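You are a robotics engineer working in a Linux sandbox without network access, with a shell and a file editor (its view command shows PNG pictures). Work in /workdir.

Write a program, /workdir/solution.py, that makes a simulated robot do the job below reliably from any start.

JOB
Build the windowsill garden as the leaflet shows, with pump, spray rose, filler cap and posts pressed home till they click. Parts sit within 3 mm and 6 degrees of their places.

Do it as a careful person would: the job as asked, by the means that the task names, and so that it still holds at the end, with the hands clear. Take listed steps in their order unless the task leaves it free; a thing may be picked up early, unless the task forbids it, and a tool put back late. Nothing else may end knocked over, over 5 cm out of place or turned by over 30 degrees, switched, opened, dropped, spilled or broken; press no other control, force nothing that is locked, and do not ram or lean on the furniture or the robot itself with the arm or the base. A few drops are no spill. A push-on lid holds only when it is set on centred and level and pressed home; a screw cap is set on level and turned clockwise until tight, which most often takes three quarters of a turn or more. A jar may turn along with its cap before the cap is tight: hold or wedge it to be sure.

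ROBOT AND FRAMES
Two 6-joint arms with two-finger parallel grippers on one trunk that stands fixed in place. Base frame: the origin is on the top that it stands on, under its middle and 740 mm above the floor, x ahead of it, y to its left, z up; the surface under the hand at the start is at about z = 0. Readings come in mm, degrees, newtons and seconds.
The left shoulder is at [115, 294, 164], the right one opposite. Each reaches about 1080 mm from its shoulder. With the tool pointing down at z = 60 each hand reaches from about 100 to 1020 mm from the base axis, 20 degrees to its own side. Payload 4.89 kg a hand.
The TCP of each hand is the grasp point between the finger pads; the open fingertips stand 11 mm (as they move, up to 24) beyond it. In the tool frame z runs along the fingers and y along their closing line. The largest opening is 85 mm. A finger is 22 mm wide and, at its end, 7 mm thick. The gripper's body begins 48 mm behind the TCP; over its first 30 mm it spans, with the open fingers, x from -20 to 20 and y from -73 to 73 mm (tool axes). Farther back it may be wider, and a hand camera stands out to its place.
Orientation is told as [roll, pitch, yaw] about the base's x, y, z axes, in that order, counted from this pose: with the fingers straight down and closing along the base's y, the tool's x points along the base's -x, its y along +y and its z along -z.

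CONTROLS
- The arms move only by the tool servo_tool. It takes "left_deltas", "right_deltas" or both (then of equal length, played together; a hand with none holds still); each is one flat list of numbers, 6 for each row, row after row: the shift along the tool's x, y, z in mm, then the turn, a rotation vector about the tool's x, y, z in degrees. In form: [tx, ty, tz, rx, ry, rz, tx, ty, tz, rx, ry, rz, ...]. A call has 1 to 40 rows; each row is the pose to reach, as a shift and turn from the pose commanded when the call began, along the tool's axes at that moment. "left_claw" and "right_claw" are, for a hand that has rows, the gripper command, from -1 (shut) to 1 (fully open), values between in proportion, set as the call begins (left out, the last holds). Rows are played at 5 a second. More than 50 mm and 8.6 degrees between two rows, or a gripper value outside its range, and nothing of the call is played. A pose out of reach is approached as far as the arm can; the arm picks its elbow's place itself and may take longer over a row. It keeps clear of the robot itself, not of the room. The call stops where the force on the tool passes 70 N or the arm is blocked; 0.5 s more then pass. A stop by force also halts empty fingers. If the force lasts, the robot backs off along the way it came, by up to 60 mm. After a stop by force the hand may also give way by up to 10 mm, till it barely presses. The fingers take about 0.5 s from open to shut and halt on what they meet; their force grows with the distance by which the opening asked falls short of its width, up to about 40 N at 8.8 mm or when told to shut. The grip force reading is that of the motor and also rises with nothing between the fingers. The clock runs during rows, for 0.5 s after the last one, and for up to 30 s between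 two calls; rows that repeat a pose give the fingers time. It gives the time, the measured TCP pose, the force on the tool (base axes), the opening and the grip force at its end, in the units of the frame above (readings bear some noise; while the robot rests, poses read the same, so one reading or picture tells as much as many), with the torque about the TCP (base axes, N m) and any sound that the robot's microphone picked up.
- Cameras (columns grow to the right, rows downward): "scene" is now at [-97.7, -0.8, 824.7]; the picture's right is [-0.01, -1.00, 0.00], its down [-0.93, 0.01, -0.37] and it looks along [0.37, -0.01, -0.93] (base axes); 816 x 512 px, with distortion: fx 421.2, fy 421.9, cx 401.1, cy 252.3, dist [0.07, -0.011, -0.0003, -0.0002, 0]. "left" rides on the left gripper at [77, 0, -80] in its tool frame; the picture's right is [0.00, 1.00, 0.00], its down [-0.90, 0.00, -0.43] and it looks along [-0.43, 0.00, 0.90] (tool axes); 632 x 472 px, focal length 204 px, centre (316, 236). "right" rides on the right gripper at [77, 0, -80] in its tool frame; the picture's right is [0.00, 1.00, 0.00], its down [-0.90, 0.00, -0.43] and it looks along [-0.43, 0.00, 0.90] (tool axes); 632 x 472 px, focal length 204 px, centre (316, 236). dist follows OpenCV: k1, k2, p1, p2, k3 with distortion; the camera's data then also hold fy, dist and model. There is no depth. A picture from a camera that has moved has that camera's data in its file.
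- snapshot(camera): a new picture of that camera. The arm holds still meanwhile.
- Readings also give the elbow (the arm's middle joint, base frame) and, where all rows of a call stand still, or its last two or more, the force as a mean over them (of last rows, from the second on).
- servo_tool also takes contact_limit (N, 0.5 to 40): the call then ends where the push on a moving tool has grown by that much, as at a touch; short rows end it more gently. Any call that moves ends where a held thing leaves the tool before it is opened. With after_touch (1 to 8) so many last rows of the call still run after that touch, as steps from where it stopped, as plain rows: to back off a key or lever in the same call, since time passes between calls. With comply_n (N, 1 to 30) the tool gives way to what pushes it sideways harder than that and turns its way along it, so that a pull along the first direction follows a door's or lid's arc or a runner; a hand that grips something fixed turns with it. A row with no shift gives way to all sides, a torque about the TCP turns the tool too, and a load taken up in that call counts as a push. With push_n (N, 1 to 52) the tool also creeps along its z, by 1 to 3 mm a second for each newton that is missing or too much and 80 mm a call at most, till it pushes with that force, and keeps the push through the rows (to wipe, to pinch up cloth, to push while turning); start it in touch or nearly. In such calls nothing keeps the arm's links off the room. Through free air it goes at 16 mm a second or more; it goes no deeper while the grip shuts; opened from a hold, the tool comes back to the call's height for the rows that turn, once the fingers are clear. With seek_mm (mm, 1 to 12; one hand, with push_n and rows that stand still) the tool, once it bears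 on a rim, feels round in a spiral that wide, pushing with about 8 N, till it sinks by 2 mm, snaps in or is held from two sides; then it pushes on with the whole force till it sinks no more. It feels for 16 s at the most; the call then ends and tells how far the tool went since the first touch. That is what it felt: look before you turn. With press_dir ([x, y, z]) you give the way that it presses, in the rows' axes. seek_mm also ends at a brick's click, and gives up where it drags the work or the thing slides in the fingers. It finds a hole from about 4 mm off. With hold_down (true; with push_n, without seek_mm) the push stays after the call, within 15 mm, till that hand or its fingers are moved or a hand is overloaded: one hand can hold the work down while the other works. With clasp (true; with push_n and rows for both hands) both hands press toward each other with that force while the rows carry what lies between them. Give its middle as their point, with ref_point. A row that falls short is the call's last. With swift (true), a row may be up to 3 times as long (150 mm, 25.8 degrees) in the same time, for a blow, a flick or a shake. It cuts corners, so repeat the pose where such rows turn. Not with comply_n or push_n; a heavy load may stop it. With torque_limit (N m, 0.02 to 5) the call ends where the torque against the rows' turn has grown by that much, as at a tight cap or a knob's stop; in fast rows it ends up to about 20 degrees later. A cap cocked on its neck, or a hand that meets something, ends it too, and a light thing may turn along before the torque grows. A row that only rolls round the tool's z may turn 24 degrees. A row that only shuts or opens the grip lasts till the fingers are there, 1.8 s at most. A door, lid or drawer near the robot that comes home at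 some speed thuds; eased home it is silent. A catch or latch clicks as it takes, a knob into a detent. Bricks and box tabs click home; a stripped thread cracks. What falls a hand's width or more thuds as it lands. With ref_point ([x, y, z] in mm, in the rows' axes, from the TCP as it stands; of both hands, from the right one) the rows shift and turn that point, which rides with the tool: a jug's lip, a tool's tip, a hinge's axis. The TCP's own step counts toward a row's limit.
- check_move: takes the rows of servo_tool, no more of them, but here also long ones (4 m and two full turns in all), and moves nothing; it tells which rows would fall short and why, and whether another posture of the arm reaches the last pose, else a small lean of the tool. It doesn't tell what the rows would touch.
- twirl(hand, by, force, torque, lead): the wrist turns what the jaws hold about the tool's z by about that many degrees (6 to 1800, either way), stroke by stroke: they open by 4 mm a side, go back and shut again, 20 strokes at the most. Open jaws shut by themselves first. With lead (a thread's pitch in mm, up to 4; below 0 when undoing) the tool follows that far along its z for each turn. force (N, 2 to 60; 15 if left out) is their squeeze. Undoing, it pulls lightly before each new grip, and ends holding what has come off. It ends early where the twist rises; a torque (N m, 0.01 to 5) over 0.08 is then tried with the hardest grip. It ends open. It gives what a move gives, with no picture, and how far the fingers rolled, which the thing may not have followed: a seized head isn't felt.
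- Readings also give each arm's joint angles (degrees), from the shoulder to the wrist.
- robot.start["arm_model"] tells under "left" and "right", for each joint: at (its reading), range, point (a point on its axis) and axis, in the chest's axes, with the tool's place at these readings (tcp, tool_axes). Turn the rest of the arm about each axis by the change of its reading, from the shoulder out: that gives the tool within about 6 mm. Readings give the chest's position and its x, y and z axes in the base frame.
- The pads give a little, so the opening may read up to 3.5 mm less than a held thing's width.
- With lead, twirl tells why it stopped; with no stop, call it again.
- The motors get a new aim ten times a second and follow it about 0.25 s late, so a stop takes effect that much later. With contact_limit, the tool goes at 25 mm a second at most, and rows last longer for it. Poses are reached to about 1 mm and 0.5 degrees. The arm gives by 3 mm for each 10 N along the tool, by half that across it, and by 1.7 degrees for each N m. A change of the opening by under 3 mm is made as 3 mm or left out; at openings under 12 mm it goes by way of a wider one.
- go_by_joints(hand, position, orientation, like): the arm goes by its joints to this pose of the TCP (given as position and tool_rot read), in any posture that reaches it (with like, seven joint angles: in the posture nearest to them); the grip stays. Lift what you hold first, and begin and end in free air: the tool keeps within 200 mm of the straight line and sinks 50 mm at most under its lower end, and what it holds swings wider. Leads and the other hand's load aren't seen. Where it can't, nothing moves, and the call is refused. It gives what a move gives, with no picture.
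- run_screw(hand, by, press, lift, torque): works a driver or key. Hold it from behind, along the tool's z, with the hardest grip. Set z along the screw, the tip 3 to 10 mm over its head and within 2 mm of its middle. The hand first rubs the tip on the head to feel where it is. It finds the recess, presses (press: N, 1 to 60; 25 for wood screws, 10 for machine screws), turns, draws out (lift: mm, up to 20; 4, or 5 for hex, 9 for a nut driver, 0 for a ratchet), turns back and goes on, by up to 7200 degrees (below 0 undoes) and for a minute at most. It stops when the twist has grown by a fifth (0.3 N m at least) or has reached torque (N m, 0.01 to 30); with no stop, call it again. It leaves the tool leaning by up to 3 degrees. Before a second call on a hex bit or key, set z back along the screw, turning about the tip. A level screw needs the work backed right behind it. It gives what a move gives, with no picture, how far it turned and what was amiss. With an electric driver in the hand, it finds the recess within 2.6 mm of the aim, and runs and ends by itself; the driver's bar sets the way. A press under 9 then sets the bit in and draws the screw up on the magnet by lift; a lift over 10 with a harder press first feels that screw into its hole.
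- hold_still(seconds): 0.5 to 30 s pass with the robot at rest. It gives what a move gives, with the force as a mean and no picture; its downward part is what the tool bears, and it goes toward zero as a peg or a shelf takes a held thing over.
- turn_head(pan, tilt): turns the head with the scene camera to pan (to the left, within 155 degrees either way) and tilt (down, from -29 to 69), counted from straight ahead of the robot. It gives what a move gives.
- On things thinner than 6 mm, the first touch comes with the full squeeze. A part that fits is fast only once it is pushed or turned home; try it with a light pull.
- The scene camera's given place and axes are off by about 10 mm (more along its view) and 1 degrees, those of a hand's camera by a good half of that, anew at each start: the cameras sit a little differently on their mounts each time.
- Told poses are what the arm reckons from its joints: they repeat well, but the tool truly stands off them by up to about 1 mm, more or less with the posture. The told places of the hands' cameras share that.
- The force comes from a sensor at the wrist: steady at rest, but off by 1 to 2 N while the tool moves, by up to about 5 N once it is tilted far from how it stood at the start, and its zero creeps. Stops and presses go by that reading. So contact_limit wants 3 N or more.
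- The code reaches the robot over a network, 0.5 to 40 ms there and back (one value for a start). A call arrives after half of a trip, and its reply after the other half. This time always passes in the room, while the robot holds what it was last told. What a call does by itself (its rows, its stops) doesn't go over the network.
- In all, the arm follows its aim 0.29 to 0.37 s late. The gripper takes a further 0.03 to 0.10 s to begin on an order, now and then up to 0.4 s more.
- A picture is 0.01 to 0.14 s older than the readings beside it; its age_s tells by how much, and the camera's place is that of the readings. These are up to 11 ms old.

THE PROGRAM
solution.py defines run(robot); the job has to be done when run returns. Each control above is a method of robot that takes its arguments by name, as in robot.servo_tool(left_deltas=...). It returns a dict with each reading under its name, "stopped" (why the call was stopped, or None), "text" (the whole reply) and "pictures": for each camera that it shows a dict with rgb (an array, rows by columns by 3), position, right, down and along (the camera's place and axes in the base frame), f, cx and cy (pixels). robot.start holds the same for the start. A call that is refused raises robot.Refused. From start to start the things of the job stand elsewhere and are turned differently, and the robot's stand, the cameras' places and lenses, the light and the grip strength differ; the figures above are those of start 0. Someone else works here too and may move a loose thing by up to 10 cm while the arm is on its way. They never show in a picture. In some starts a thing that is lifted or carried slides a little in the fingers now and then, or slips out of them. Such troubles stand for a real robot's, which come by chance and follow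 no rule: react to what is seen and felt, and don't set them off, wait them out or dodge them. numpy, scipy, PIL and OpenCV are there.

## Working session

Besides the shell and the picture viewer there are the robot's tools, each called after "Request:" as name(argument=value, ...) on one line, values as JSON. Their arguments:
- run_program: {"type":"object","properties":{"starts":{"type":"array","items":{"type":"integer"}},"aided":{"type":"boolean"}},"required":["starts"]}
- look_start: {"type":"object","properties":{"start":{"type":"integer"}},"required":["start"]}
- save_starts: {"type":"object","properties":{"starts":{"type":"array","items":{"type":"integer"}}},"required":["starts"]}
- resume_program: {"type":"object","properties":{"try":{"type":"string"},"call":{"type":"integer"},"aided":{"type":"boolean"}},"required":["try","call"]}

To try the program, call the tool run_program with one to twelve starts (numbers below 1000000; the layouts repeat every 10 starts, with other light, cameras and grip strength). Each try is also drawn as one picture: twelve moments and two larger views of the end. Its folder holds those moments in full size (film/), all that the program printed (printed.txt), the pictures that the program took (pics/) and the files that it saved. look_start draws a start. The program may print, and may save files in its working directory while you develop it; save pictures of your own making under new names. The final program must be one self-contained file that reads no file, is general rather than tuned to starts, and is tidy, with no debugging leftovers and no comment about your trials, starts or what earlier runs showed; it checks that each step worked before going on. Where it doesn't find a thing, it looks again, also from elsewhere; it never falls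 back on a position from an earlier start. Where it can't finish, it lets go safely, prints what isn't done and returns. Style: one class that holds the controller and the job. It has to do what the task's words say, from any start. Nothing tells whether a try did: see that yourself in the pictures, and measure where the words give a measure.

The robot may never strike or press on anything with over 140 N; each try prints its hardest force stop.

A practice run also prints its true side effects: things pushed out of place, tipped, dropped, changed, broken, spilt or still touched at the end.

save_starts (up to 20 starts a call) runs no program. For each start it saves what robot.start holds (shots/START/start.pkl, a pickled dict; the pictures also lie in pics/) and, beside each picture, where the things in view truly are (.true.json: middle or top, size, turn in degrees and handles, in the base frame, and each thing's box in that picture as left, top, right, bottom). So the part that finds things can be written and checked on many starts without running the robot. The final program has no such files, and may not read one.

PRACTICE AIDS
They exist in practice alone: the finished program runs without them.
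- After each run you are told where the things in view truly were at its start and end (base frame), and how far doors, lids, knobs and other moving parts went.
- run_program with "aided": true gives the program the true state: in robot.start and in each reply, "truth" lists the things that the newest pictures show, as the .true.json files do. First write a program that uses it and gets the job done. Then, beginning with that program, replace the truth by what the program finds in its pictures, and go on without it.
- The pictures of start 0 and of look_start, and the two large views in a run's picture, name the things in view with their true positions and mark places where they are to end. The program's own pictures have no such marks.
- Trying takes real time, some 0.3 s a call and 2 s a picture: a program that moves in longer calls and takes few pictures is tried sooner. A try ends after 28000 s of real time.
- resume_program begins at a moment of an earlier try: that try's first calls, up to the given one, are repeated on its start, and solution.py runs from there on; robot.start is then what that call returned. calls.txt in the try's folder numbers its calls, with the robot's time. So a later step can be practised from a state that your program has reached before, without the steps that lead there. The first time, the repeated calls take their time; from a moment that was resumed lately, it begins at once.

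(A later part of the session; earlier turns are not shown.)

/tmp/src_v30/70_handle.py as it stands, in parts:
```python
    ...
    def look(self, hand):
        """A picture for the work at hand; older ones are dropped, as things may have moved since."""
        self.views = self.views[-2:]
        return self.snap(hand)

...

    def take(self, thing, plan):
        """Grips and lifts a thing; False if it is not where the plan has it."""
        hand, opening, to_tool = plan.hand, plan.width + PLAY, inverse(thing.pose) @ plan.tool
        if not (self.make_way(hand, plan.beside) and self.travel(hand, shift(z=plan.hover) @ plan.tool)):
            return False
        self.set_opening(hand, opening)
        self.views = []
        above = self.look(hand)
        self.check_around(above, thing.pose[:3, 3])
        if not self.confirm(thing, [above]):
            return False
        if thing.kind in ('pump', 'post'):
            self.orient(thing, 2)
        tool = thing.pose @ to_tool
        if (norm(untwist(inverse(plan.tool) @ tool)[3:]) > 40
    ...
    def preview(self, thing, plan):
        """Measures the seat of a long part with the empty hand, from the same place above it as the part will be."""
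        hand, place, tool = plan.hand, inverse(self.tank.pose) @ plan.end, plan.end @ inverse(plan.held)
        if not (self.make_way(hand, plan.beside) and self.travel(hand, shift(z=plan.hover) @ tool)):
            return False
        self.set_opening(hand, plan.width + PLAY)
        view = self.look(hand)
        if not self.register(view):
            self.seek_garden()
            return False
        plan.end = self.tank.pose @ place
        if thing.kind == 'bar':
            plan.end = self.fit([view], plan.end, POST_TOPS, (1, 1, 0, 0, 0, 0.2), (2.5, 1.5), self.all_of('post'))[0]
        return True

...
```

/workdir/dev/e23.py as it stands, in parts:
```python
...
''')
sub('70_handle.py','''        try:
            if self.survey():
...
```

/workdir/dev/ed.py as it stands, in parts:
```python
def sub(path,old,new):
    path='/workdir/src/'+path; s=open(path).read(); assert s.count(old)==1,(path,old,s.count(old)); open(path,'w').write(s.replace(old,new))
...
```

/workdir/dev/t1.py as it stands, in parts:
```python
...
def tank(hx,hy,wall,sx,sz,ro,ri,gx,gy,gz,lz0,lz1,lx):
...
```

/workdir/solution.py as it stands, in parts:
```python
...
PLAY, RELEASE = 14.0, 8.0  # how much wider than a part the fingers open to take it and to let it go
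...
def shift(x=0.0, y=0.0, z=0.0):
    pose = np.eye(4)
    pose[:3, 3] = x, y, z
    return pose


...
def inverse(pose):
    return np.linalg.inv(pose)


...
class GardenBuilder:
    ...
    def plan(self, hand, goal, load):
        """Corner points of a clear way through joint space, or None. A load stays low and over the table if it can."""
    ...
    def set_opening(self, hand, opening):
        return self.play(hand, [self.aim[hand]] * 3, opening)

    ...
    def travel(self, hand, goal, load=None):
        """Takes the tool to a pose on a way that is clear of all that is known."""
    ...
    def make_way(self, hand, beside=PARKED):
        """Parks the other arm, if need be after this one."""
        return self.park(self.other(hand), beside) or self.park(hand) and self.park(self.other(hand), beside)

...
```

```bash
cd /workdir && cat src/45_detect.py; cat dev/final.sh; cat dev/build.sh
```

```text
    # ------------------------------------------------------------------ finding things

    def balance(self, views, table):
        """Takes the table's colour as each camera sees it."""
        grid = carry(table.pose, [(x, y, 0) for x in range(-600, 601, 40) for y in range(-440, 441, 40)])
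        for hand in HANDS:
            seen = np.concatenate([self.sample(view.rgb, self.project(view, grid[self.in_sight(view, grid, ())]))
                                   for view in views if view.hand == hand])
            tone = np.log(seen[seen.max(1) < max(245, np.percentile(seen.max(1), 20))] + 12.0)
            self.table_tone[hand] = np.float32(np.median(tone - tone.mean(1, keepdims=True), 0))

    def tint(self, view, colour):
        """How much each pixel has of a colour; the step from the table to a thing of that colour is about 1."""
        if colour not in view.maps:
            tones = np.log(cv2.GaussianBlur(view.rgb, (0, 0), 0.6) + np.float32(12)) - self.table_tone[view.hand]
            red, green, blue = np.moveaxis(tones, -1, 0)
            hues = red - green, blue - (red + green) / 2
            share = np.prod([np.clip(np.minimum(hue - low, high - hue) / 0.16 + 0.5, 0, 1)
                             for hue, (low, high) in zip(hues, COLOURS[colour])], 0)
            view.maps[colour] = np.uint8(50 * np.maximum(share * (5.6 - green) / 0.7 if colour == 'black' else share, 0))
        return view.maps[colour] / np.float32(50)

    def silhouette(self, view, pose, form):
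        """Pixel places round the coloured part of a shape, and the outward directions there."""
        hulls = [cv2.convexHull(np.float32(self.project(view, carry(pose, piece))))[:, 0] for piece in form.pieces]
        found = []
        for hull in hulls:
            ring = np.r_[hull, hull[:1]]
            lengths = np.r_[0, np.cumsum(norm(np.diff(ring, axis=0)))]
            points = np.transpose([np.interp(np.arange(32) / 32 * lengths[-1], lengths, axis) for axis in ring.T])
            along = np.roll(points, -1, 0) - np.roll(points, 1, 0)
            outward = along[:, ::-1] * [1, -1] / np.maximum(norm(along), 1e-6)[:, None]
            found += [np.r_[point, way] for point, way in zip(points, outward)
                      if all(cv2.pointPolygonTest(other, tuple(point + 1.5 * way), False) < 0 for other in hulls)]
        return np.hsplit(np.reshape(found, (-1, 4)), 2)

    def fill(self, view, pose, form, offsets=((0, 0, 0),)):
        """The share of a shape's outline at which its colour ends, for each of some small shifts."""
        points, outward = self.silhouette(view, pose, form)
        middle = carry(pose, [form.middle])
        points = points + (self.project(view, middle + offsets) - self.project(view, middle))[:, None]
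        deeper, inner, outer, farther = (self.sample(self.tint(view, form.colour), points + reach * outward)
                                         for reach in (-4.5, -1.7, 1.7, 4.5))
        # Along its outline, metal mirrors what lies beside it.
        inner = np.maximum(inner, deeper * (form.colour == 'metal'))
        seen = self.uncovered(view, points + 4.5 * outward)
        return (np.clip((inner - np.maximum(outer, farther)) / 0.45, 0, 1) * seen).sum(1) / (seen.sum(1) + 3)

    def remoteness(self, view, points):
        """The distance from the camera to points, counted as longer where the view of them is flat."""
        rays = self.camera(view)[:3, 3] - points
        return norm(rays) / np.clip(1.4 * rays[..., 2] / norm(rays), 0.1, 1)

    def shows(self, view, point, within=CLOSE):
        return self.remoteness(view, point) < within and self.in_sight(view, point[None], self.screens(view))[0]

    def witnesses(self, views, pose, form, *ignored):
        """The nearest few views that show most of a shape."""
        points = carry(pose, (form.paint[::len(form.paint) // 12 + 1] + form.middle) / 2 + UP)
        ranges = [self.remoteness(view, points.mean(0)) for view in views]
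        found = [(distance, view) for distance, view in sorted(zip(ranges, views), key=lambda pair: pair[0])
                 if self.in_sight(view, points, self.screens(view, *ignored)).mean() > 0.6]
        return [view for distance, view in found[:4] if distance < 2 * found[0][0]]

    def settle(self, views, pose, form, *ignored, reaches=(4, 3, 2, 1.5), leaning=False, slide=110):
        """Fits a resting shape to the pictures; gives its pose and how well they bear it out."""
        spread = (5, 5, 5, 10, 10, 10) if leaning else (6, 6, 0, 0, 0, 0 if form.round and abs(pose[2, 2]) > 0.999 else 8)
        pose, support = self.fit(views, pose, form, spread, reaches, ignored, shift(*carry(pose, [form.middle])[0]))
        if len(form.ends):
            # An upright post stands either on top of something or with its whole foot in a hole.
            upright = not leaning and pose[2, :3] @ form.lengthwise > 0.999
            ways = np.array([0, -POST_FOOT]) if upright else np.arange(-slide, slide + 1)
            poses = pose @ [shift(*way * form.lengthwise) for way in ways]
            lowest, resting = (carry(some, form.skin)[..., 2].min(-1) for some in (poses, pose))
            possible = (lowest > min(resting, 0) - 1 - 2 * leaning) & (leaning | (lowest < resting + 2))
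            pose = poses[(self.rate(views, poses, form.ends, 1) - np.abs(ways) / 3000 + possible).argmax()]
            pose, support = self.fit(views, pose, form, spread, reaches[-3:], ignored, shift(*carry(pose, [form.middle])[0]))
        if colour_of(form, pose) is None:
            return pose, self.clarity(views, pose, form, *ignored)
        return pose, (support + np.mean([self.fill(view, pose, form) for view in views])) / 2

    def likeness(self, view, form, stance, places):
        """For each of some places, how much one picture looks like a shape there."""
        middle, sizes, eye = carry(stance, [form.middle])[0], np.ptp(form.paint, axis=0), self.camera(view)[:3, 3]
        if colour_of(form, stance):
            pixels = self.project(view, places + middle)[:, None]
            compass = circle(1.0, 0)[::2, :2] * (view.focal[0] / norm(places + middle - eye))[:, None, None]
            inner, outer = (self.sample(self.tint(view, form.colour), pixels + size * compass).mean(1)
                            for size in (0.3 * sizes.min(), 0.9 * min(sizes.max(), 2 * sizes.min())))
            return np.clip(inner - outer, -0.3, 1.5)
        x, y, z = places.T
        if abs(stance[2, 2]) < 0.9:
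            return np.max([self.edge_evidence(view, flat_poses(x, y, yaw, z) @ stance, form.edges[::4], 2)[0]
                           for yaw in range(0, 180, 15)], 0) / len(form.edges[::4])
        edges = self.outline(form, np.array([400.0, 0, 500]))[::2]
        poses = flat_poses(x, y, np.degrees(np.arctan2(eye[1] - y, eye[0] - x)), z)
        return self.edge_evidence(view, poses, edges, 1 + (eye[2] < 350))[0] / len(edges)

    def hints(self, views, form, stance, places):
        """For each of some places, how much the pictures that show it speak for a shape there."""
        middles = places + carry(stance, [form.middle])[0]
        values, weights = np.zeros((2, len(views), len(places)))
        for view, value, weight in zip(views, values, weights):
            near = self.in_sight(view, middles, ()) & (norm(middles - self.camera(view)[:3, 3]) < 800)
            if near.any():
                value[near] = self.likeness(view, form, stance, places[near])
                weight[near] = np.minimum(350 / self.remoteness(view, places[near]), 1) ** 2
        striking = np.argsort(-(values * weights).max(0, initial=0))[:4000]
        for (view, weight), some in product(zip(views, weights), np.array_split(np.sort(striking), 20)):
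            weight[some] *= self.in_sight(view, middles[some], self.screens(view))
        return (values * weights).sum(0) / (weights.sum(0) + 0.05)

    def lay(self, views, form, guesses, offsets):
        """The few guessed poses in which a shape best meets the pictures, each moved by the best of some offsets."""
        shifts, found = np.array([shift(*offset) for offset in offsets]), []
        for pose in guesses:
            poses, rating = shifts @ pose, 0
            for view in views:
                eye = carry(inverse(pose), [self.camera(view)[:3, 3]])[0]
                edges = self.outline(form, eye)[::2]
                rating = rating + self.edge_evidence(view, poses, edges, 1 + (norm(eye) < 350))[0] / len(edges)
                if colour_of(form, pose):
                    rating += self.fill(view, pose, form, shifts[:, :3, 3]) / 2
            found.append((rating.max(), poses[rating.argmax()]))
        return [pose for _, pose in sorted(found, key=lambda one: -one[0])[:4]]

    def identify(self, views, kind, stances, place):
        """Score, kind and pose of what best explains the pictures of a place: that part, or one that looks like it."""
        rivals = [(kind, stance) for stance in stances]
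        rivals += [(RIVALS[kind], stance) for stance in SHAPES[RIVALS[kind]].stances[:2]] if kind in RIVALS else []
        seeing, found = self.witnesses(views, shift(*place) @ stances[0], SHAPES[kind]), [(0.0, kind, None)]
        for name, stance in rivals if seeing else ():
            form = SHAPES[name]
            yaws = [0] if form.round and abs(stance[2, 2]) > 0.99 else range(0, 360, 12)
            for guess in self.lay(seeing, form, flat_poses(*place[:2], yaws, place[2]) @ stance,
                                  product(range(-16, 17, 2), repeat=2)):
                pose, score = self.settle(seeing, guess, form)
                if len(form.ends):
                    # Moved lengthwise, it may be in view of other pictures.
                    others = self.witnesses(views, pose, form)
                    pose, score = self.settle(others, pose, form, reaches=(2, 1.5), slide=10) if others else (pose, 0.0)
                found.append((score, name, pose))
        return self.recheck(views, *max(found, key=lambda one: one[0]), 1)

    def recheck(self, views, score, kind, pose, count):
        """A fit may end in view of other pictures than it began with; so many of these have to bear it out, too."""
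        seeing = self.witnesses(views, pose, SHAPES[kind], *self.all_of('deck')) if score > FAINT else []
        again = self.settle(seeing, pose, SHAPES[kind], reaches=(1.5,), slide=0)[1] if len(seeing) >= count else 0.0
        return min(score, again + 0.04), kind, pose

    def sightings(self, views, kind, places, stances):
        """Score, kind and pose of what is seen at the places that most look like a kind of part."""
        form, found = SHAPES[kind], []
        for group in [stances] if colour_of(form, stances[0]) else [[stance] for stance in stances]:
            rating = np.max([self.hints(views, form, stance, places) for stance in group], 0)
            least = max(0.4 * rating.max(initial=0), 0.1 if colour_of(form, group[0]) else 0.04)
            for _ in range(8):
                if rating.max(initial=0) > least:
                    place = places[rating.argmax()]
                    rating[norm(places - place) < 30] = 0
                    found.append(self.identify(views, kind, group, place))
        return [(score, name, pose) for score, name, pose in found if score > FAINT and self.has_room(SHAPES[name], pose)]

    def has_room(self, form, pose):
        """Whether a shape can be at a pose, for all that is known to be around it."""
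        gaps = distance_to_blocks(carry(pose, np.r_[[form.middle], form.skin]), self.screens(self.views[-1])).min(1)
        return gaps[0] > 4 and gaps.clip(-8, 0).mean() > -0.8

    def leaning(self, views, kind, point):
        """Score, kind and pose of sightings near a point, for a part that may lean on something or stick in a hole."""
        form, found = SHAPES[kind], []
        centred, span = shift(*-form.middle), np.arange(-20, 21) * (7 if kind == 'post' else 5)
        middles = np.array(list(product(span, span, range(10, 140, 5)))) + point * [1, 1, 0]
        middles = np.concatenate([some[distance_to_blocks(some, self.solids()).min(1) > 3]
                                  for some in np.array_split(middles, 12)])
        if kind == 'post':
            views = [view for view in views if self.shows(view, point, 1.3 * CLOSE)][-4:]
            rating = self.hints(views, form, form.rests[0] @ centred, middles)
            return self.askew(views, kind) + self.try_poses(views, kind, self.rods(views, middles[np.argsort(-rating)[:250]]))
        rating = self.hints(views, form, centred, middles)
        turns = [turn('z', yaw) @ turn('y', tilt) @ turn('z', spin) for tilt in range(0, 181, 20)
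                 for yaw in np.linspace(0, 360, int(1 + 17 * np.sin(np.radians(tilt))), endpoint=False)
                 for spin in range(0, 1 if form.round else 180, 45)]
        for _ in range(2):
            middle = middles[rating.argmax()]
            rating[norm(middles - middle) < 30] = -1
            seeing = self.witnesses(views, shift(*middle) @ centred, form)
            for guess in self.lay(seeing, form, shift(*middle) @ turns @ centred,
                                  product(range(-9, 10, 3), repeat=3)) if seeing else ():
                pose, score = self.settle(seeing, guess, form, reaches=(5, 4, 3, 2, 1.5), leaning=True)
                found.append(self.recheck(views, score - 0.06, kind, pose, 2))
        return found

    def rods(self, views, points):
        """Poses of a post through two of some points, by how long a streak of its colour the pictures show between them."""
        ends = np.array(list(combinations(points, 2)))
        ends = ends[np.abs(norm(ends[:, 1] - ends[:, 0]) - 100) < 55]
        spots, rating = np.linspace(ends[:, 0], ends[:, 1], 12), np.zeros(len(ends))
        for view in views:
            aside = np.cross(ends[:, 1] - ends[:, 0], ends[:, 0] - self.camera(view)[:3, 3])
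            colour = [self.sample(self.tint(view, 'metal'), self.project(view, spots + way * aside / norm(aside)[:, None]))
                      for way in (-13, 13, -3, 3)]
            rating += np.sqrt(np.clip(np.max(colour[2:], 0) - np.max(colour[:2], 0), 0, 0.5).sum(0))
        ends = ends[np.argsort(-rating ** 2 * norm(ends[:, 1] - ends[:, 0]))[:300]]
        return pointing(ends.mean(1), ends[:, 1] - ends[:, 0]) @ turn('y', 90) @ shift(*-SHAPES['post'].middle)

    def straight_edges(self, views, longest):
        """For each straight edge that two pictures may both show in free space, a pose at its end with x along it."""
        fans, found = [], [np.empty((0, 2, 3))]
        for view in views:
            ends = cv2.createLineSegmentDetector().detect(np.uint8(16 * np.sqrt(np.float32(view.rgb[..., 0]))))[0].reshape(-1, 2, 2)
            ends = ends[(norm(ends[:, 1] - ends[:, 0]) > 18) & self.uncovered(view, ends).all(1)]
            flat = cv2.undistortPoints(((ends - view.centre) / view.focal).reshape(-1, 1, 2), np.eye(3), view.lens)
            rays = np.c_[flat[:, 0], np.ones(len(flat))].reshape(-1, 2, 3) @ self.camera(view)[:3, :3].T
            fans.append((self.camera(view)[:3, 3], rays / norm(rays)[..., None]))
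        for (eye, rays), (other_eye, others) in permutations(fans, 2):
            normals = np.cross(others[:, 0], others[:, 1])
            ranges = (normals @ (other_eye - eye))[:, None, None] / np.einsum('mk,nek->mne', normals, rays)
            ends = eye + ranges[..., None] * rays
            toward, lengths = ends.mean(2) - other_eye, norm(ends[:, :, 1] - ends[:, :, 0])
            between = (toward @ others.transpose(0, 2, 1)).min(2) / norm(toward) > others.prod(1).sum(1)[:, None]
            found.append(ends[between & (lengths > 60) & (lengths < longest + 15) & (ranges.min(2) > 60)
                              & (np.abs(ends[..., 2] - 125) < 125).all(2)])
        ends = np.concatenate(found)
        ends = ends[distance_to_blocks(ends.mean(1), self.screens(views[-1])).min(1) > 2]
        ends = np.r_[ends, ends[:, ::-1]]
        return pointing(ends[:, 0], ends[:, 1] - ends[:, 0])

    def askew(self, views, kind):
        """Score, kind and pose of sightings of a long part that may lie at any height and slope."""
        form = SHAPES[kind]
        poses = (self.straight_edges(views, np.ptp(form.paint, axis=0).max())[:, None] @ form.rolls).reshape(-1, 4, 4)
        poses = poses[(carry(poses, form.skin[:12])[..., 2].min(1, initial=0) > -8) & (self.stray([kind], poses[:, :3, 3]) < 400)]
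        rating = self.rate(views, poses, form.marks, 2) if len(poses) else np.zeros(0)
        return self.try_poses(views, kind, poses[np.argsort(-rating)[:300]])

    def try_poses(self, views, kind, poses):
        """Score, kind and pose of a long part, fitted from the first few distinct ones of some guessed poses."""
        form, found = SHAPES[kind], []
        poses = poses[[index for index, pose in enumerate(poses) if self.has_room(form, pose)]]
        while len(poses) and len(found) < 8:
            seeing, pose = self.witnesses(views, poses[0], form), poses[0]
            poses = poses[norm(carry(poses, form.skin[:4]) - carry(pose, form.skin[:4])).max(1) > 30]
            if len(seeing) > 1:
                pose, score = self.settle(seeing, pose, form, reaches=(5, 4, 3, 2, 1.5), leaning=True)
                if form.round and tilt_of(pose) < 4:
                    pose = shift(*carry(pose, [form.middle])[0] - form.middle)
                # Each half has to rest on something.
                points, half = carry(pose, form.skin), (form.skin - form.middle) @ form.lengthwise > 0
                gaps = np.minimum(distance_to_blocks(points, self.screens(views[-1])).min(1), points[:, 2])
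                found.append((score - np.clip(max(gaps[half].min(), gaps[~half].min()) / 250, 0.05, 0.25), kind, pose))
        return found

    def in_seats(self, views, kind):
        """Score, kind and pose of what is seen in the open seats of a part, should it have fallen into one."""
        form, found = SHAPES[kind], []
        for seat in [self.tank.pose @ shift(*place) for name, _, place in STEPS if name == kind]:
            top = carry(seat, [form.blocks[:, 7].max() * UP])
            seeing = [view for view in views if self.shows(view, top[0])]
            if len(seeing) > 1:
                pose, support = self.fit(seeing, seat, form, (1.5, 1.5, 3, 0, 0, 0), (4, 2.5, 1.5))
                found.append((support + 0.08, kind, pose))
        return [one for one in found if one[0] > SURE]

#!/bin/bash
cd /workdir; dev/build.sh; cp dev/garden.py solution.py; printf '\n\ndef run(robot):\n    GardenBuilder(robot).build()\n' >> solution.py; python3 -m py_compile solution.py
#!/bin/bash
cd /workdir; cat src/[0-9]*.py > dev/garden.py; python3 -m py_compile dev/garden.py; wc -l dev/garden.py
```

```bash
cd /workdir && cat src/40_vision.py
```

```text
    # ------------------------------------------------------------------ pictures and model fitting

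    def make_view(self, hand, picture):
        axes = np.stack([picture[name] for name in ('right', 'down', 'along')], 1)
        told = shift(*picture['position'])
        told[:3, :3] = Rotation.from_matrix(axes).as_matrix()
        return SimpleNamespace(hand=hand, told=told, tool=self.tool(hand), opening=self.opening(hand),
                               joints={name: self.joints(name) for name in HANDS},
                               focal=np.array([picture['f'], picture.get('fy', picture['f'])]),
                               centre=np.array([picture['cx'], picture['cy']]) - 0.5,
                               lens=np.array(picture.get('dist', np.zeros(5)), float),
                               rgb=np.array(picture['rgb']), maps={})

    def snap(self, hand):
        self.rest(hand)
        self.views.append(self.make_view(hand, self.robot.snapshot(camera=hand)['pictures'][hand]))
        return self.views[-1]

    def camera(self, view):
        return view.told @ self.mount[view.hand]

    def project(self, view, points, camera=None):
        """Pixel places of points; far outside the picture for those behind the camera."""
        camera = self.camera(view) if camera is None else camera
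        local = (points - camera[:3, 3]) @ camera[:3, :3]
        flat = np.where(local[..., 2:] > 5, local[..., :2] / np.maximum(local[..., 2:], 5), 9.0)
        if view.lens.any():
            squared = np.minimum((flat ** 2).sum(-1, keepdims=True), 4.0)
            flat = flat * (1 + view.lens[0] * squared + view.lens[1] * squared ** 2)
        return flat * view.focal + view.centre

    @staticmethod
    def sample(image, pixels):
        """An image's values at pixel places of any array shape."""
        flat = np.reshape(pixels, (-1, 2)).astype(np.float32)
        padded = np.resize(flat, (len(flat) // 1024 + 1, 1024, 2))
        values = cv2.remap(image, padded, None, cv2.INTER_LINEAR, borderMode=cv2.BORDER_REPLICATE)
        return values.reshape((-1,) + image.shape[2:])[:len(flat)].reshape(pixels.shape[:-1] + image.shape[2:])

    @staticmethod
    def contrast(view):
        """The picture as brightness and two stressed colour differences, smoothed, in hundredths of a level."""
        if 'contrast' not in view.maps:
            mix = np.array([[33, 34, 33], [70, -70, 0], [30, 30, -60]], np.float32)
            view.maps['contrast'] = np.int16(cv2.GaussianBlur(view.rgb.astype(np.float32) @ mix.T, (0, 0), 0.6))
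        return view.maps['contrast']

    def unhidden(self, view):
        """The mask of the pixels that are clear of the hand's own fingers."""
        height, width = view.rgb.shape[:2]
        if 'fingers' not in view.maps:
            mask = np.zeros((height, width), np.uint8)
            mask[3:-3, 3:-3] = 1
            tip, inner = fingertip(view.opening), view.opening / 2
            pieces = [[(x, y, z) for x in (-12.5, 12.5) for y in (inner - 1.5, inner + 14) for z in (tip + 1.5, tip - 40)],
                      [(x, y, z) for x in (-20, 20) for y, z in ((inner - 2, tip - 38), (inner + 32, tip - 42),
                                                                 (75, -75), (10, -70))],
                      [(x, y, z) for x in (-38, 38) for y in (0, 40) for z in (-72, -90)] + [(0, 0, -46), (0, 30, -46)]]
            for piece in pieces:
                for side in (-1, 1):
                    corners = self.project(view, carry(view.tool, np.multiply(piece, [1, side, 1])))
                    cv2.fillConvexPoly(mask, cv2.convexHull(corners.round().astype(np.int32)), 0)
            view.maps['fingers'] = mask
        return view.maps['fingers']

    def uncovered(self, view, pixels):
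        return self.sample(self.unhidden(view), pixels) > 0

    @staticmethod
    def outline(form, eye):
        """The edges of a shape that can be seen from a point, both in the shape's own frame."""
        edges = [form.edges]
        for low_radius, bottom, high_radius, top in form.cones:
            slope = (high_radius - low_radius) / (top - bottom)
            cosine = (low_radius + slope * (eye[2] - bottom)) / max(norm(eye[:2]), 1e-6)
            if abs(cosine) < 0.9:
                for angle in np.arctan2(eye[1], eye[0]) + np.arccos(cosine) * np.array([-1, 1]):
                    out = np.array([np.cos(angle), np.sin(angle), 0])
                    edges.append(line(low_radius * out + bottom * UP, high_radius * out + top * UP))
        edges = np.concatenate(edges)
        if form.hollow:
            return edges
        rays = eye - edges[:, :3]
        steps = np.r_[np.arange(2.0, 30, 2.0), np.arange(30.0, 150, 3.0)][:, None]
        depth = distance_to_blocks(edges[:, None, :3] + steps * (rays / norm(rays)[:, None])[:, None], form.blocks)
        return edges[depth.min(axis=(1, 2)) > -0.4]

    def in_sight(self, view, points, blocks):
        """Whether points lie in the picture with none of the blocks before them."""
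        seen = self.uncovered(view, self.project(view, points))
        if len(blocks) and seen.any():
            eye = self.camera(view)[:3, 3]
            rays = points[seen][:, None] + np.linspace(0.02, 0.9, 28)[:, None] * (eye - points[seen])[:, None]
            near = distance_to_blocks(rays[::6], blocks).min(axis=(0, 1)) < 40
            if near.any():
                seen[seen] = distance_to_blocks(rays, blocks[near]).min(axis=(1, 2)) > 0.0
        return seen

    def cross_edges(self, view, pose, form, offsets, blocks):
        """The visible edges of a shape, their pixel places and normals, and the picture's slopes across them."""
        edges = self.outline(form, carry(inverse(pose), [self.camera(view)[:3, 3]])[0])
        edges = edges[self.in_sight(view, carry(pose, edges[:, :3]), blocks)]
        pixels = self.project(view, carry(pose, edges[:, :3]))
        along = self.project(view, carry(pose, edges[:, :3] + edges[:, 3:])) - pixels
        along /= np.maximum(norm(along), 1e-6)[:, None]
        across = along[:, ::-1] * [-1, 1]
        places = (pixels[:, None, None] + across[:, None, None] * offsets[:, None, None]
                  + along[:, None, None] * np.array([-1.2, 0, 1.2])[:, None])
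        profile = self.sample(self.contrast(view), places).mean(2) / 100
        level = profile[..., 0].mean(1, keepdims=True) + 40
        return edges, pixels, across, norm(profile[:, 2:] - profile[:, :-2]) / level

    def clarity(self, views, pose, form, *ignored):
        """The share of a shape's edges that stand out from their surroundings, however faint they are."""
        offsets = np.arange(-7, 7.1, 0.5)
        slopes = np.concatenate([self.cross_edges(view, pose, form, offsets, self.screens(view, *ignored))[-1]
                                 for view in views])
        if not len(slopes):
            return 0.0
        near = slopes[:, np.abs(offsets[1:-1]) <= 1].max(1)
        around = np.percentile(slopes[:, np.abs(offsets[1:-1]) >= 2], 60, axis=1)
        return np.clip((near - 1.3 * around) / (0.6 * near + 0.004), 0, 1).sum() / (len(slopes) + 3)

    def match_edges(self, view, pose, form, reach, blocks=()):
        """Looks across each visible edge of a shape for the nearest strong edge in the picture."""
        offsets = np.arange(-reach - 1.5, reach + 1.6, 0.5)
        edges, pixels, across, strength = self.cross_edges(view, pose, form, offsets, blocks)
        before, here, after = strength[:, :-2], strength[:, 1:-1], strength[:, 2:]
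        merit = np.where((here >= before) & (here > after), here / (here + 0.08), 0)
        merit = merit * np.exp(-0.5 * (offsets[2:-2] / (0.6 * reach + 0.3)) ** 2)
        rows, best = np.arange(len(edges)), merit.argmax(1)
        before, here, after = before[rows, best], here[rows, best], after[rows, best]
        found = offsets[2:-2][best] + 0.25 * (after - before) / np.maximum(2 * here - before - after, 1e-6)
        weight = np.where(merit[rows, best] > 0, here ** 2 / (here ** 2 + 0.025 ** 2), 0)
        found = np.where(weight > 0, found, 0)
        return SimpleNamespace(view=view, edges=edges, pixels=pixels + across * found[:, None], across=across,
                               weight=weight, offset=found)

    def trace(self, view, thing):
        """A shape made of those edges of a thing that a picture shows, each set just where it is seen."""
        match = self.match_edges(view, thing.pose, thing.form, 2, self.screens(view, thing))
        camera = inverse(thing.pose) @ self.camera(view)
        depth = (match.edges[:, :3] - camera[:3, 3]) @ camera[:3, 2]
        match.edges[:, :3] += (match.across * (match.offset * depth)[:, None] / view.focal) @ camera[:3, :2].T
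        return SimpleNamespace(edges=match.edges[match.weight > 0.4], cones=(), hollow=True)

    def misfit(self, match, pose, camera=None, softness=0.6):
        """Weighted pixel distances to the matched edges, with large ones softened."""
        away = ((self.project(match.view, carry(pose, match.edges[:, :3]), camera) - match.pixels) * match.across).sum(1)
        return np.sign(away) * np.sqrt(match.weight * np.log1p((away / softness) ** 2))

    def fit(self, views, pose, form, spread, reaches=(5, 3, 1.5), ignored=(), frame=None):
        """Fits a shape's pose to the pictures; also tells the share of its edges that the pictures bear out.

        spread is the doubt about each of the three shifts and turns, in the given frame or at the shape's origin.
        """
        frame = shift(*pose[:3, 3]) if frame is None else frame
        spread, local = np.array(spread, float), inverse(frame) @ pose
        free = np.eye(6)[spread > 0] * spread

        def posed(values):
            return frame @ twist(values @ free) @ local

        def matched(values, reach):
            return [self.match_edges(view, posed(values), form, reach, blocks) for view, blocks in zip(views, screens)]

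        values, screens = np.zeros(len(free)), [self.screens(view, *ignored) for view in views]
        for reach in reaches:
            matches = matched(values, reach)
            values = least_squares(lambda trial: np.concatenate(
                [trial] + [self.misfit(match, posed(trial), None, 0.3 * reach) for match in matches]),
                values, max_nfev=12).x
        return posed(values), self.support(matched(values, 1.5))

    def edge_map(self, view, slack):
        """For eight directions, how much more of an edge lies within slack pixels than is usual nearby."""
        if ('edges', slack) not in view.maps:
            image = cv2.GaussianBlur(self.contrast(view) / np.float32(100), (0, 0), 0.55)
            level = cv2.blur(image[..., 0], (9, 9)) + 40
            dx, dy = (cv2.Sobel(image, cv2.CV_32F, a, 1 - a, scale=1 / 8) for a in (1, 0))
            xx, xy, yy = (cv2.GaussianBlur((a * b).sum(-1), (0, 0), 0.7) for a, b in ((dx, dx), (dx, dy), (dy, dy)))
            disc = cv2.getStructuringElement(cv2.MORPH_ELLIPSE, (2 * slack + 1,) * 2)
            layers = []
            for angle in np.arange(8) * np.pi / 8:
                cos, sin = float(np.cos(angle)), float(np.sin(angle))
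                along = np.sqrt(np.maximum(cos * cos * xx + 2 * cos * sin * xy + sin * sin * yy, 0))
                across = np.sqrt(np.maximum(xx + yy - along ** 2, 0))
                strength = np.maximum(across - 1.5 * along, 0) / level
                layer = cv2.dilate(strength / (strength + 0.015), disc)
                layers.append(layer - 0.7 * cv2.GaussianBlur(layer, (0, 0), 5 + slack))
            view.maps['edges', slack] = (np.array(layers) * 125).astype(np.int8)
        return view.maps['edges', slack]

    def edge_evidence(self, view, poses, edges, slack):
        """For each pose, the summed edge strength along the given edges and the number of them in the picture."""
        total, count = [], []
        layers = self.edge_map(view, slack)
        for some in np.array_split(poses, len(poses) // 500 + 1):
            pixels = self.project(view, carry(some, edges[:, :3]))
            along = self.project(view, carry(some, edges[:, :3] + edges[:, 3:])) - pixels
            layer = np.rint(np.arctan2(along[..., 1], along[..., 0]) * 8 / np.pi).astype(int) % 8
            seen = self.uncovered(view, pixels)
            column, row = np.moveaxis(np.rint(pixels * seen[..., None]).astype(int), -1, 0)
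            total.append((layers[layer, row, column] * seen).sum(1, dtype=float) / 125)
            count.append(seen.sum(1))
        return np.concatenate(total), np.concatenate(count)

    def rate(self, views, poses, edges, slack):
        total, count = sum((self.edge_evidence(view, poses, edges, slack) for view in views), np.zeros((2, len(poses))))
        return total / (count + 0.7 * len(edges))

    def search(self, views, form, centre, reach, step, yaw_step, slack, by_colour=False):
        """The likeliest upright poses of a shape within reach (x, y, yaw) of a pose, best first."""
        def around(pose, halves, steps):
            axes = [np.arange(-int(half / by), int(half / by) + 1) * by for half, by in zip(halves, steps)]
            return pose @ flat_poses(*[axis.ravel() for axis in np.meshgrid(*axes)])

        steps = np.array([step, step, yaw_step])
        poses = around(centre, reach, steps)
        if by_colour and views:
            spots = carry(poses, np.linspace(form.paint.min(0), form.paint.max(0), 7))
            colour = sum(self.sample(self.tint(view, form.colour), self.project(view, spots))
                         * self.uncovered(view, self.project(view, spots)).astype(np.float32) for view in views)
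            poses = poses[np.argsort(-np.sqrt(colour).sum(1))[:8000]]
        rating, found = self.rate(views, poses, form.marks, slack), []
        for _ in range(6):
            best = poses[rating.argmax()]
            rating[(norm(poses[:, :2, 3] - best[:2, 3]) < 2.5 * step)
                   & (poses[:, :2, 0] @ best[:2, 0] > np.cos(np.radians(2.5 * yaw_step)))] = -1
            fine = around(best, steps, steps / 3)
            fine_rating = self.rate(views, fine, form.marks, slack - 2)
            found.append((fine_rating.max(), fine[fine_rating.argmax()]))
        for view, used in product(views, (slack, slack - 2)):
            del view.maps['edges', used]
        return [pose for _, pose in sorted(found, key=lambda one: -one[0])]

    def calibrate(self, views, things, reaches):
        """Fits both cameras' mounts and the places of upright things to the same pictures."""
        scale = np.array([6.0, 6.0, 10.0, 0.8, 0.8, 0.8])
        for reach in reaches:
            matches = [(index, self.match_edges(view, thing.pose, SHAPES[thing.kind], reach, self.screens(view, thing)))
                       for index, thing in enumerate(things) for view in views]

            def unpack(values):
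                return ({hand: twist(part * scale) for hand, part in zip(HANDS, values[:12].reshape(2, 6))},
                        [thing.pose @ flat_poses(*part) for thing, part in zip(things, values[12:].reshape(-1, 3))])

            def misfits(values):
                mounts, poses = unpack(values)
                return np.concatenate([values[:12], values[12:] / 20] + [
                    self.misfit(match, poses[index], match.view.told @ mounts[match.view.hand], 0.3 * reach)
                    for index, match in matches if len(match.edges)])

            start = np.concatenate([untwist(self.mount[hand]) / scale for hand in HANDS] + [np.zeros(3 * len(things))])
            self.mount, poses = unpack(least_squares(misfits, start, max_nfev=8).x)
            for thing, pose in zip(things, poses):
                thing.pose = pose
        for view in views:
            view.maps.pop('fingers', None)
        return {hand: self.support([match for _, match in matches if match.view.hand == hand]) for hand in HANDS}

    @staticmethod
    def support(matches):
        """The share of the matched edges that lie where they were looked for."""
        shares = np.concatenate([[]] + [match.weight * np.exp(-0.5 * match.offset ** 2) for match in matches])
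        return shares.sum() / (len(shares) + 3)
```

```bash
cd /workdir/dev && cat > /tmp/e1.py <<'EOF'
from ed import *
f='70_handle.py'
sub(f,'''    def take(self, thing, plan):
        """Grips and lifts a thing; False if it is not where the plan has it."""
        hand, opening, to_tool = plan.hand, plan.width + PLAY, inverse(thing.pose) @ plan.tool
        if not (self.make_way(hand, plan.beside) and self.travel(hand, shift(z=plan.hover) @ plan.tool)):
            return False
        self.set_opening(hand, opening)
''','''    def come_over(self, plan, tool):
        """Brings the empty hand over a pose, opened for the plan's grip; on the way it is no wider than that."""
        hand, opening = plan.hand, plan.width + PLAY
        if self.opening(hand) > opening + 3:
            self.set_opening(hand, opening)
        if not (self.make_way(hand, plan.beside) and self.travel(hand, shift(z=plan.hover) @ tool)):
            return False
        self.set_opening(hand, opening)
        return True

    def take(self, thing, plan):
        """Grips and lifts a thing; False if it is not where the plan has it."""
        hand, opening, to_tool = plan.hand, plan.width + PLAY, inverse(thing.pose) @ plan.tool
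        if not self.come_over(plan, plan.tool):
            return False
''')
sub(f,'''        hand, place, tool = plan.hand, inverse(self.tank.pose) @ plan.end, plan.end @ inverse(plan.held)
        if not (self.make_way(hand, plan.beside) and self.travel(hand, shift(z=plan.hover) @ tool)):
            return False
        self.set_opening(hand, plan.width + PLAY)
        view = self.look(hand)
''','''        if not self.come_over(plan, plan.end @ inverse(plan.held)):
            return False
        view, place = self.look(plan.hand), inverse(self.tank.pose) @ plan.end
''')
EOF
cat ed.py; PYTHONPATH=. python3 /tmp/e1.py; cd /workdir; dev/final.sh; awk 'length>130{print FILENAME": "FNR": "length}' solution.py; awk 'length>120' solution.py | wc -l; python3 - <<'EOF'
import re
s=open('/workdir/solution.py').read().split('\n')
# blank-line layout
for i,l in enumerate(s):
    if re.match(r'(def|class) ',l):
        k=0
        while s[i-1-k]=='' : k+=1
        if k!=2: print('top',i+1,k,l)
    if re.match(r'    (def |# -----|@static)',l) and not s[i-1].startswith(('    @','class')):
        k=0
        while s[i-1-k]=='' : k+=1
        if k!=1: print('in',i+1,k,l)
EOF
which pyflakes flake8 pylint ruff pycodestyle; cat dev/harness.py
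```

```text
def sub(path,old,new):
    path='/workdir/src/'+path; s=open(path).read(); assert s.count(old)==1,(path,old,s.count(old)); open(path,'w').write(s.replace(old,new))
def method(path,name,new):
    """replace a whole method (with its decorator) by new text"""
    import re
    path='/workdir/src/'+path; s=open(path).read()
    m=re.search(r'(    @staticmethod\n)?    def '+name+r'\(.*?(?=\n\n    (def |@|# ---)|\n*\Z)',s,re.S); assert m,(path,name)
    open(path,'w').write(s[:m.start()]+new.strip('\n')+s[m.end():])
2071 dev/garden.py
solution.py: 1142: 132
43
top 160 3 def circle(radius, z, x=0.0, y=0.0, start=0.0, end=360.0):
top 359 1 class GardenBuilder:
in 932 2     # ------------------------------------------------------------------ finding things
in 1293 2     # ------------------------------------------------------------------ looking around
import sys, os; sys.path.insert(0,'/workdir/dev')
os.environ.setdefault('OMP_NUM_THREADS','1'); os.environ.setdefault('OPENBLAS_NUM_THREADS','1')
import pickle, time, resource
from garden import *
import garden as G
cv2.setNumThreads(1)
class Counter:
    """counts robot calls and remembers the newest truth"""
    def __init__(s,robot): s._r=robot; s.n=0; s.truth=None; s.start=robot.start; s.Refused=robot.Refused; s.f=open('replies.txt','w')
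    def __getattr__(s,name):
        f=getattr(s._r,name)
        def call(**k):
            s.n+=1; r=f(**k); s.truth=r.get('truth',s.truth)
            if name not in('snapshot',): print('#',s.n,name,{a:(b if not a.endswith('deltas') else (len(b)//6,b[-6:])) for a,b in k.items()},'\n',r.get('text'),file=s.f,flush=True)
            return r
        return call
class Rec(GardenBuilder):
    def __init__(s,robot):
        super().__init__(Counter(robot)); s.nviews=0; s.t0=time.time(); s.tag=''; s.logf=open('log.txt','w'); s.vf=open('views.seq','wb')
    def log(s,*a):
        print(f"[{s.robot.n} t{s.state['time']:.0f}]",*[np.round(x,2) if isinstance(x,(float,np.floating,np.ndarray)) else x for x in a],file=s.logf,flush=True)
    def snap(s,hand):
        v=super().snap(hand); v.truth=s.robot.truth; v.tag=s.tag; v.time=s.state['time']; v.index=s.nviews; v.call=s.robot.n; s.nviews+=1
        d=dict(vars(v)); d['maps']={}; d['rgb']=None; d['things']=[(t.kind,t.pose.copy()) for t in s.things]; d['mount']=dict(s.mount); pickle.dump(d,s.vf); s.vf.flush(); return v
    def dump(s,name='state.pkl'):
        pickle.dump(dict(mount=s.mount,tone=s.table_tone,things=[{k:v for k,v in vars(t).items() if k!='form'} for t in s.things],call=s.robot.n,state={k:v for k,v in s.state.items() if k!='pictures'}),open(name,'wb'))
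    def restore(s,path):
        d=pickle.load(open(path,'rb')); restore(s,d)
    def usage(s):
        u=resource.getrusage(resource.RUSAGE_SELF); return f"sim {s.state['time']:.0f}s real {time.time()-s.t0:.0f}s cpu {u.ru_utime:.0f}s mem {u.ru_maxrss//1024}MB calls {s.robot.n} pics {s.nviews}"
def restore(s,d):
    s.mount=d['mount']; s.table_tone=d['tone']; s.things=[SimpleNamespace(form=SHAPES[t['kind']],**{'fallen':False,**t}) for t in d['things']]
    s.tank=s.all_of('tank')[0]; s.table=s.all_of('table')[0]
def short(x):
    if isinstance(x,SimpleNamespace):
        if hasattr(x,'kind'): return f"<{x.kind} {x.pose[:3,3].round(1)}>"
        if hasattr(x,'rgb'): return f"v{getattr(x,'index','?')}"
        if hasattr(x,'held'): return f"[{x.hand} c{x.cost:.1f} {'seat' if x.seated else 'relay'} w{x.width} held{untwist(inverse(DOWNWARD)@x.held).round(1)} end{x.end[:3,3].round(0)}]"
        return 'ns'
    if isinstance(x,np.ndarray): return str(untwist(x).round(2)) if x.shape==(4,4) else (str(x.round(1)) if x.size<=6 else f'arr{x.shape}')
    if isinstance(x,(float,np.floating)): return f'{x:.2f}'
    if isinstance(x,(list,tuple)): return '('+' '.join(short(y) for y in x[:6])+')'
    return str(x)
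def traced(name):
    f=getattr(GardenBuilder,name)
    def w(s,*a,**k):
        d=s.depth=getattr(s,'depth',0)+1; old=s.tag; s.tag=name
        r='RAISED'
        try: r=f(s,*a,**k)
        finally: s.depth=d-1; s.tag=old; s.log('  '*d+name,*[short(x) for x in a],'->',short(r))
        return r
    setattr(Rec,name,w)
np.set_printoptions(suppress=True,linewidth=200)
for n in ('install take confirm note_grip register carry_to set_down insert hunt find_small look_at lose find_large find_workplace press push_on lid_on_top leaning in_seats verify recover seek seek_garden put_back lower preview catches find_seat drag').split():
    if hasattr(GardenBuilder,n): traced(n)
_fit=GardenBuilder.fit
def fit(s,views,pose,form,*a,**k):
    r=_fit(s,views,pose,form,*a,**k)
    if hasattr(form,'middle') and s.tag in('note_grip','register','insert','confirm','verify','find_seat','preview','seek_garden'):
        kind=[n for n in SHAPES if SHAPES[n] is form]; ax=a[3] if len(a)>3 else np.eye(4)
        d=ax[:3,:3].T@(carry(r[0],[form.middle])[0]-carry(pose,[form.middle])[0]); rot=ax[:3,:3].T@untwist(r[0]@inverse(pose))[3:]
        s.log('  '*(s.depth+1)+'fit',*kind,short(views),'moved',d,rot,'sup',r[1])
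    return r
Rec.fit=fit
def check_grip(s,thing,plan,view):
    before=view.tool@plan.held; GardenBuilder.check_grip(s,thing,plan,view); f=thing.form
    dm=s.pads(view)[:3,:3].T@(carry(thing.pose,[f.middle])-carry(before,[f.middle]))[0]
    sup=[s.support([s.match_edges(view,p,plan.seen,1.5,s.screens(view,thing))]) for p in(before,thing.pose)]
    s.log('  '*(s.depth+1)+'check_grip',short(view),np.array(sup))
    if norm(dm)>0.01: s.log('NOTE slid',dm.round(1),round(norm(untwist(thing.pose@inverse(before))[3:]),1))
Rec.check_grip=check_grip
_play=GardenBuilder.play
def play(s,hand,poses,opening=None,**o):
    r=_play(s,hand,poses,opening,**o); e=s.tool(hand)[:3,3]-poses[-1][:3,3]
    if r or o or opening is not None or norm(e)>1.5: s.log('  '*(getattr(s,'depth',0)+1)+'play',hand[0],len(poses),opening,o,'err',e,'F',s.load(hand),'gap',s.opening(hand),s.state[hand+'_gripper_force'],(r or '')[29:75] or r or '',s.state.get('heard') or '')
    return r
Rec.play=play
_attempt=GardenBuilder.attempt
def attempt(s,thing,plan,host):
    s.tries=getattr(s,'tries',0)+1
    if s.tries>s.most: raise RuntimeError('too many attempts')
    return _attempt(s,thing,plan,host)
Rec.attempt=attempt; Rec.most=14
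_add=GardenBuilder.add
def add(s,kind,pose,fallen=False):
    if s.tank is not None and s.tank.seat is not None and (fallen or kind in('deck','bar','post')):
        m=carry(pose,[SHAPES[kind].middle])[0]; T=[t for v in s.views for t in getattr(v,'truth',None) or [] if kind in t['name'] and norm(t['centre']-m)<45]
        s.log('NOTE found',kind,m.round(),f'tilt{tilt_of(pose):.0f}',*[f"true{t['centre']}t{t['tilt']}" for t in T[-1:]])
    return _add(s,kind,pose,fallen)
Rec.add=add
class Clumsy(Rec):
    """fault injection: lets each step's part go once on its way"""
    most=14; times=1; kinds=SMALL_PARTS+('post',); chance=1.0; drags=0.0; early=0.45
    def install(s,kind,*a):
        s.rng=getattr(s,'rng',None) or np.random.default_rng(int(time.time()*1000)%100000)
        s.armed=s.times*(kind in s.kinds and s.rng.random()<s.chance); s.soon=s.rng.random()<s.early; s.dragme=s.rng.random()<s.drags; return Rec.install(s,kind,*a)
    def options(s,kind,seat,setbacks):
        F=[t for t in s.all_of(kind) if t.fallen and t.seat is None]
        if F and s.dragme: s.dragme=False; s.things=[t for t in s.things if t is F[0]]+[t for t in s.things if t is not F[0]]; return []
        O=Rec.options(s,kind,seat,setbacks); return [o for o in O if o[1].fallen] or O
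    def play(s,hand,poses,opening=None,**o):
        if s.carried and s.armed and (s.tag=='carry_to' or s.tag=='take' and s.soon and len(poses)>5):
            s.armed-=1; s.soon=s.rng.random()<s.early; k=s.rng.integers(0,len(poses)-1); w=s.opening(hand)
            if k: Rec.play(s,hand,poses[:k])
            Rec.play(s,hand,poses[k:k+3],min(w+8,85)); s.log('NOTE let fall at',carry(inverse(s.tank.pose),[s.tool(hand)[:3,3]])[0].round())
            raise InterruptedError('test')
        return Rec.play(s,hand,poses,opening,**o)
def job(robot,*a,**k):
    import traceback
    try: job_(robot,*a,**k)
    except Exception as e:
        traceback.print_exc(file=open('crash.txt','w')); print('CRASH',repr(e)[:150])
def job_(robot,first=0,last=99,resume=None,cls=Rec,only=None):
    g=cls(robot); fails=0
    if resume: g.restore(resume)
    else:
        ok=g.survey(); print('survey',ok,g.usage(),[k for k in SHAPES if g.missing(k)])
    for k,step in list(enumerate(STEPS))[first:last]:
        if only and k not in only: continue
        g.dump(f'state{k}.pkl'); g.log('STEP',k,*step); g.tries=0
        try: ok=g.install(*step)
        except RuntimeError: ok=False
        if not ok:
            print('FAILED step',k,step); g.log('NOTE FAILED')
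            if cls is Rec or step[0] in('pump','deck') or fails>1: break
            fails+=1; SHAPES[step[0]].count=len(g.all_of(step[0])); g.ghosts=[]
        for t in g.robot.truth or []:
            c=carry(inverse(g.tank.pose),[t['centre']])[0]
            if t['name'].split()[-1]==step[0] and norm(c[:2]-step[2][:2])<25: g.log('TRUTH',t['name'],c,t['foot_top_z'],'tilt',t['tilt'],'yaw',wrap(t['yaw']-heading(g.tank.pose)))
    for h in HANDS: g.park(h)
    g.dump(); print(g.usage())which: no pyflakes in (/usr/local/sbin:/usr/local/bin:/usr/sbin:/usr/bin:/sbin:/bin)
which: no flake8 in (/usr/local/sbin:/usr/local/bin:/usr/sbin:/usr/bin:/sbin:/bin)
which: no pylint in (/usr/local/sbin:/usr/local/bin:/usr/sbin:/usr/bin:/sbin:/bin)
which: no ruff in (/usr/local/sbin:/usr/local/bin:/usr/sbin:/usr/bin:/sbin:/bin)
which: no pycodestyle in (/usr/local/sbin:/usr/local/bin:/usr/sbin:/usr/bin:/sbin:/bin)
```

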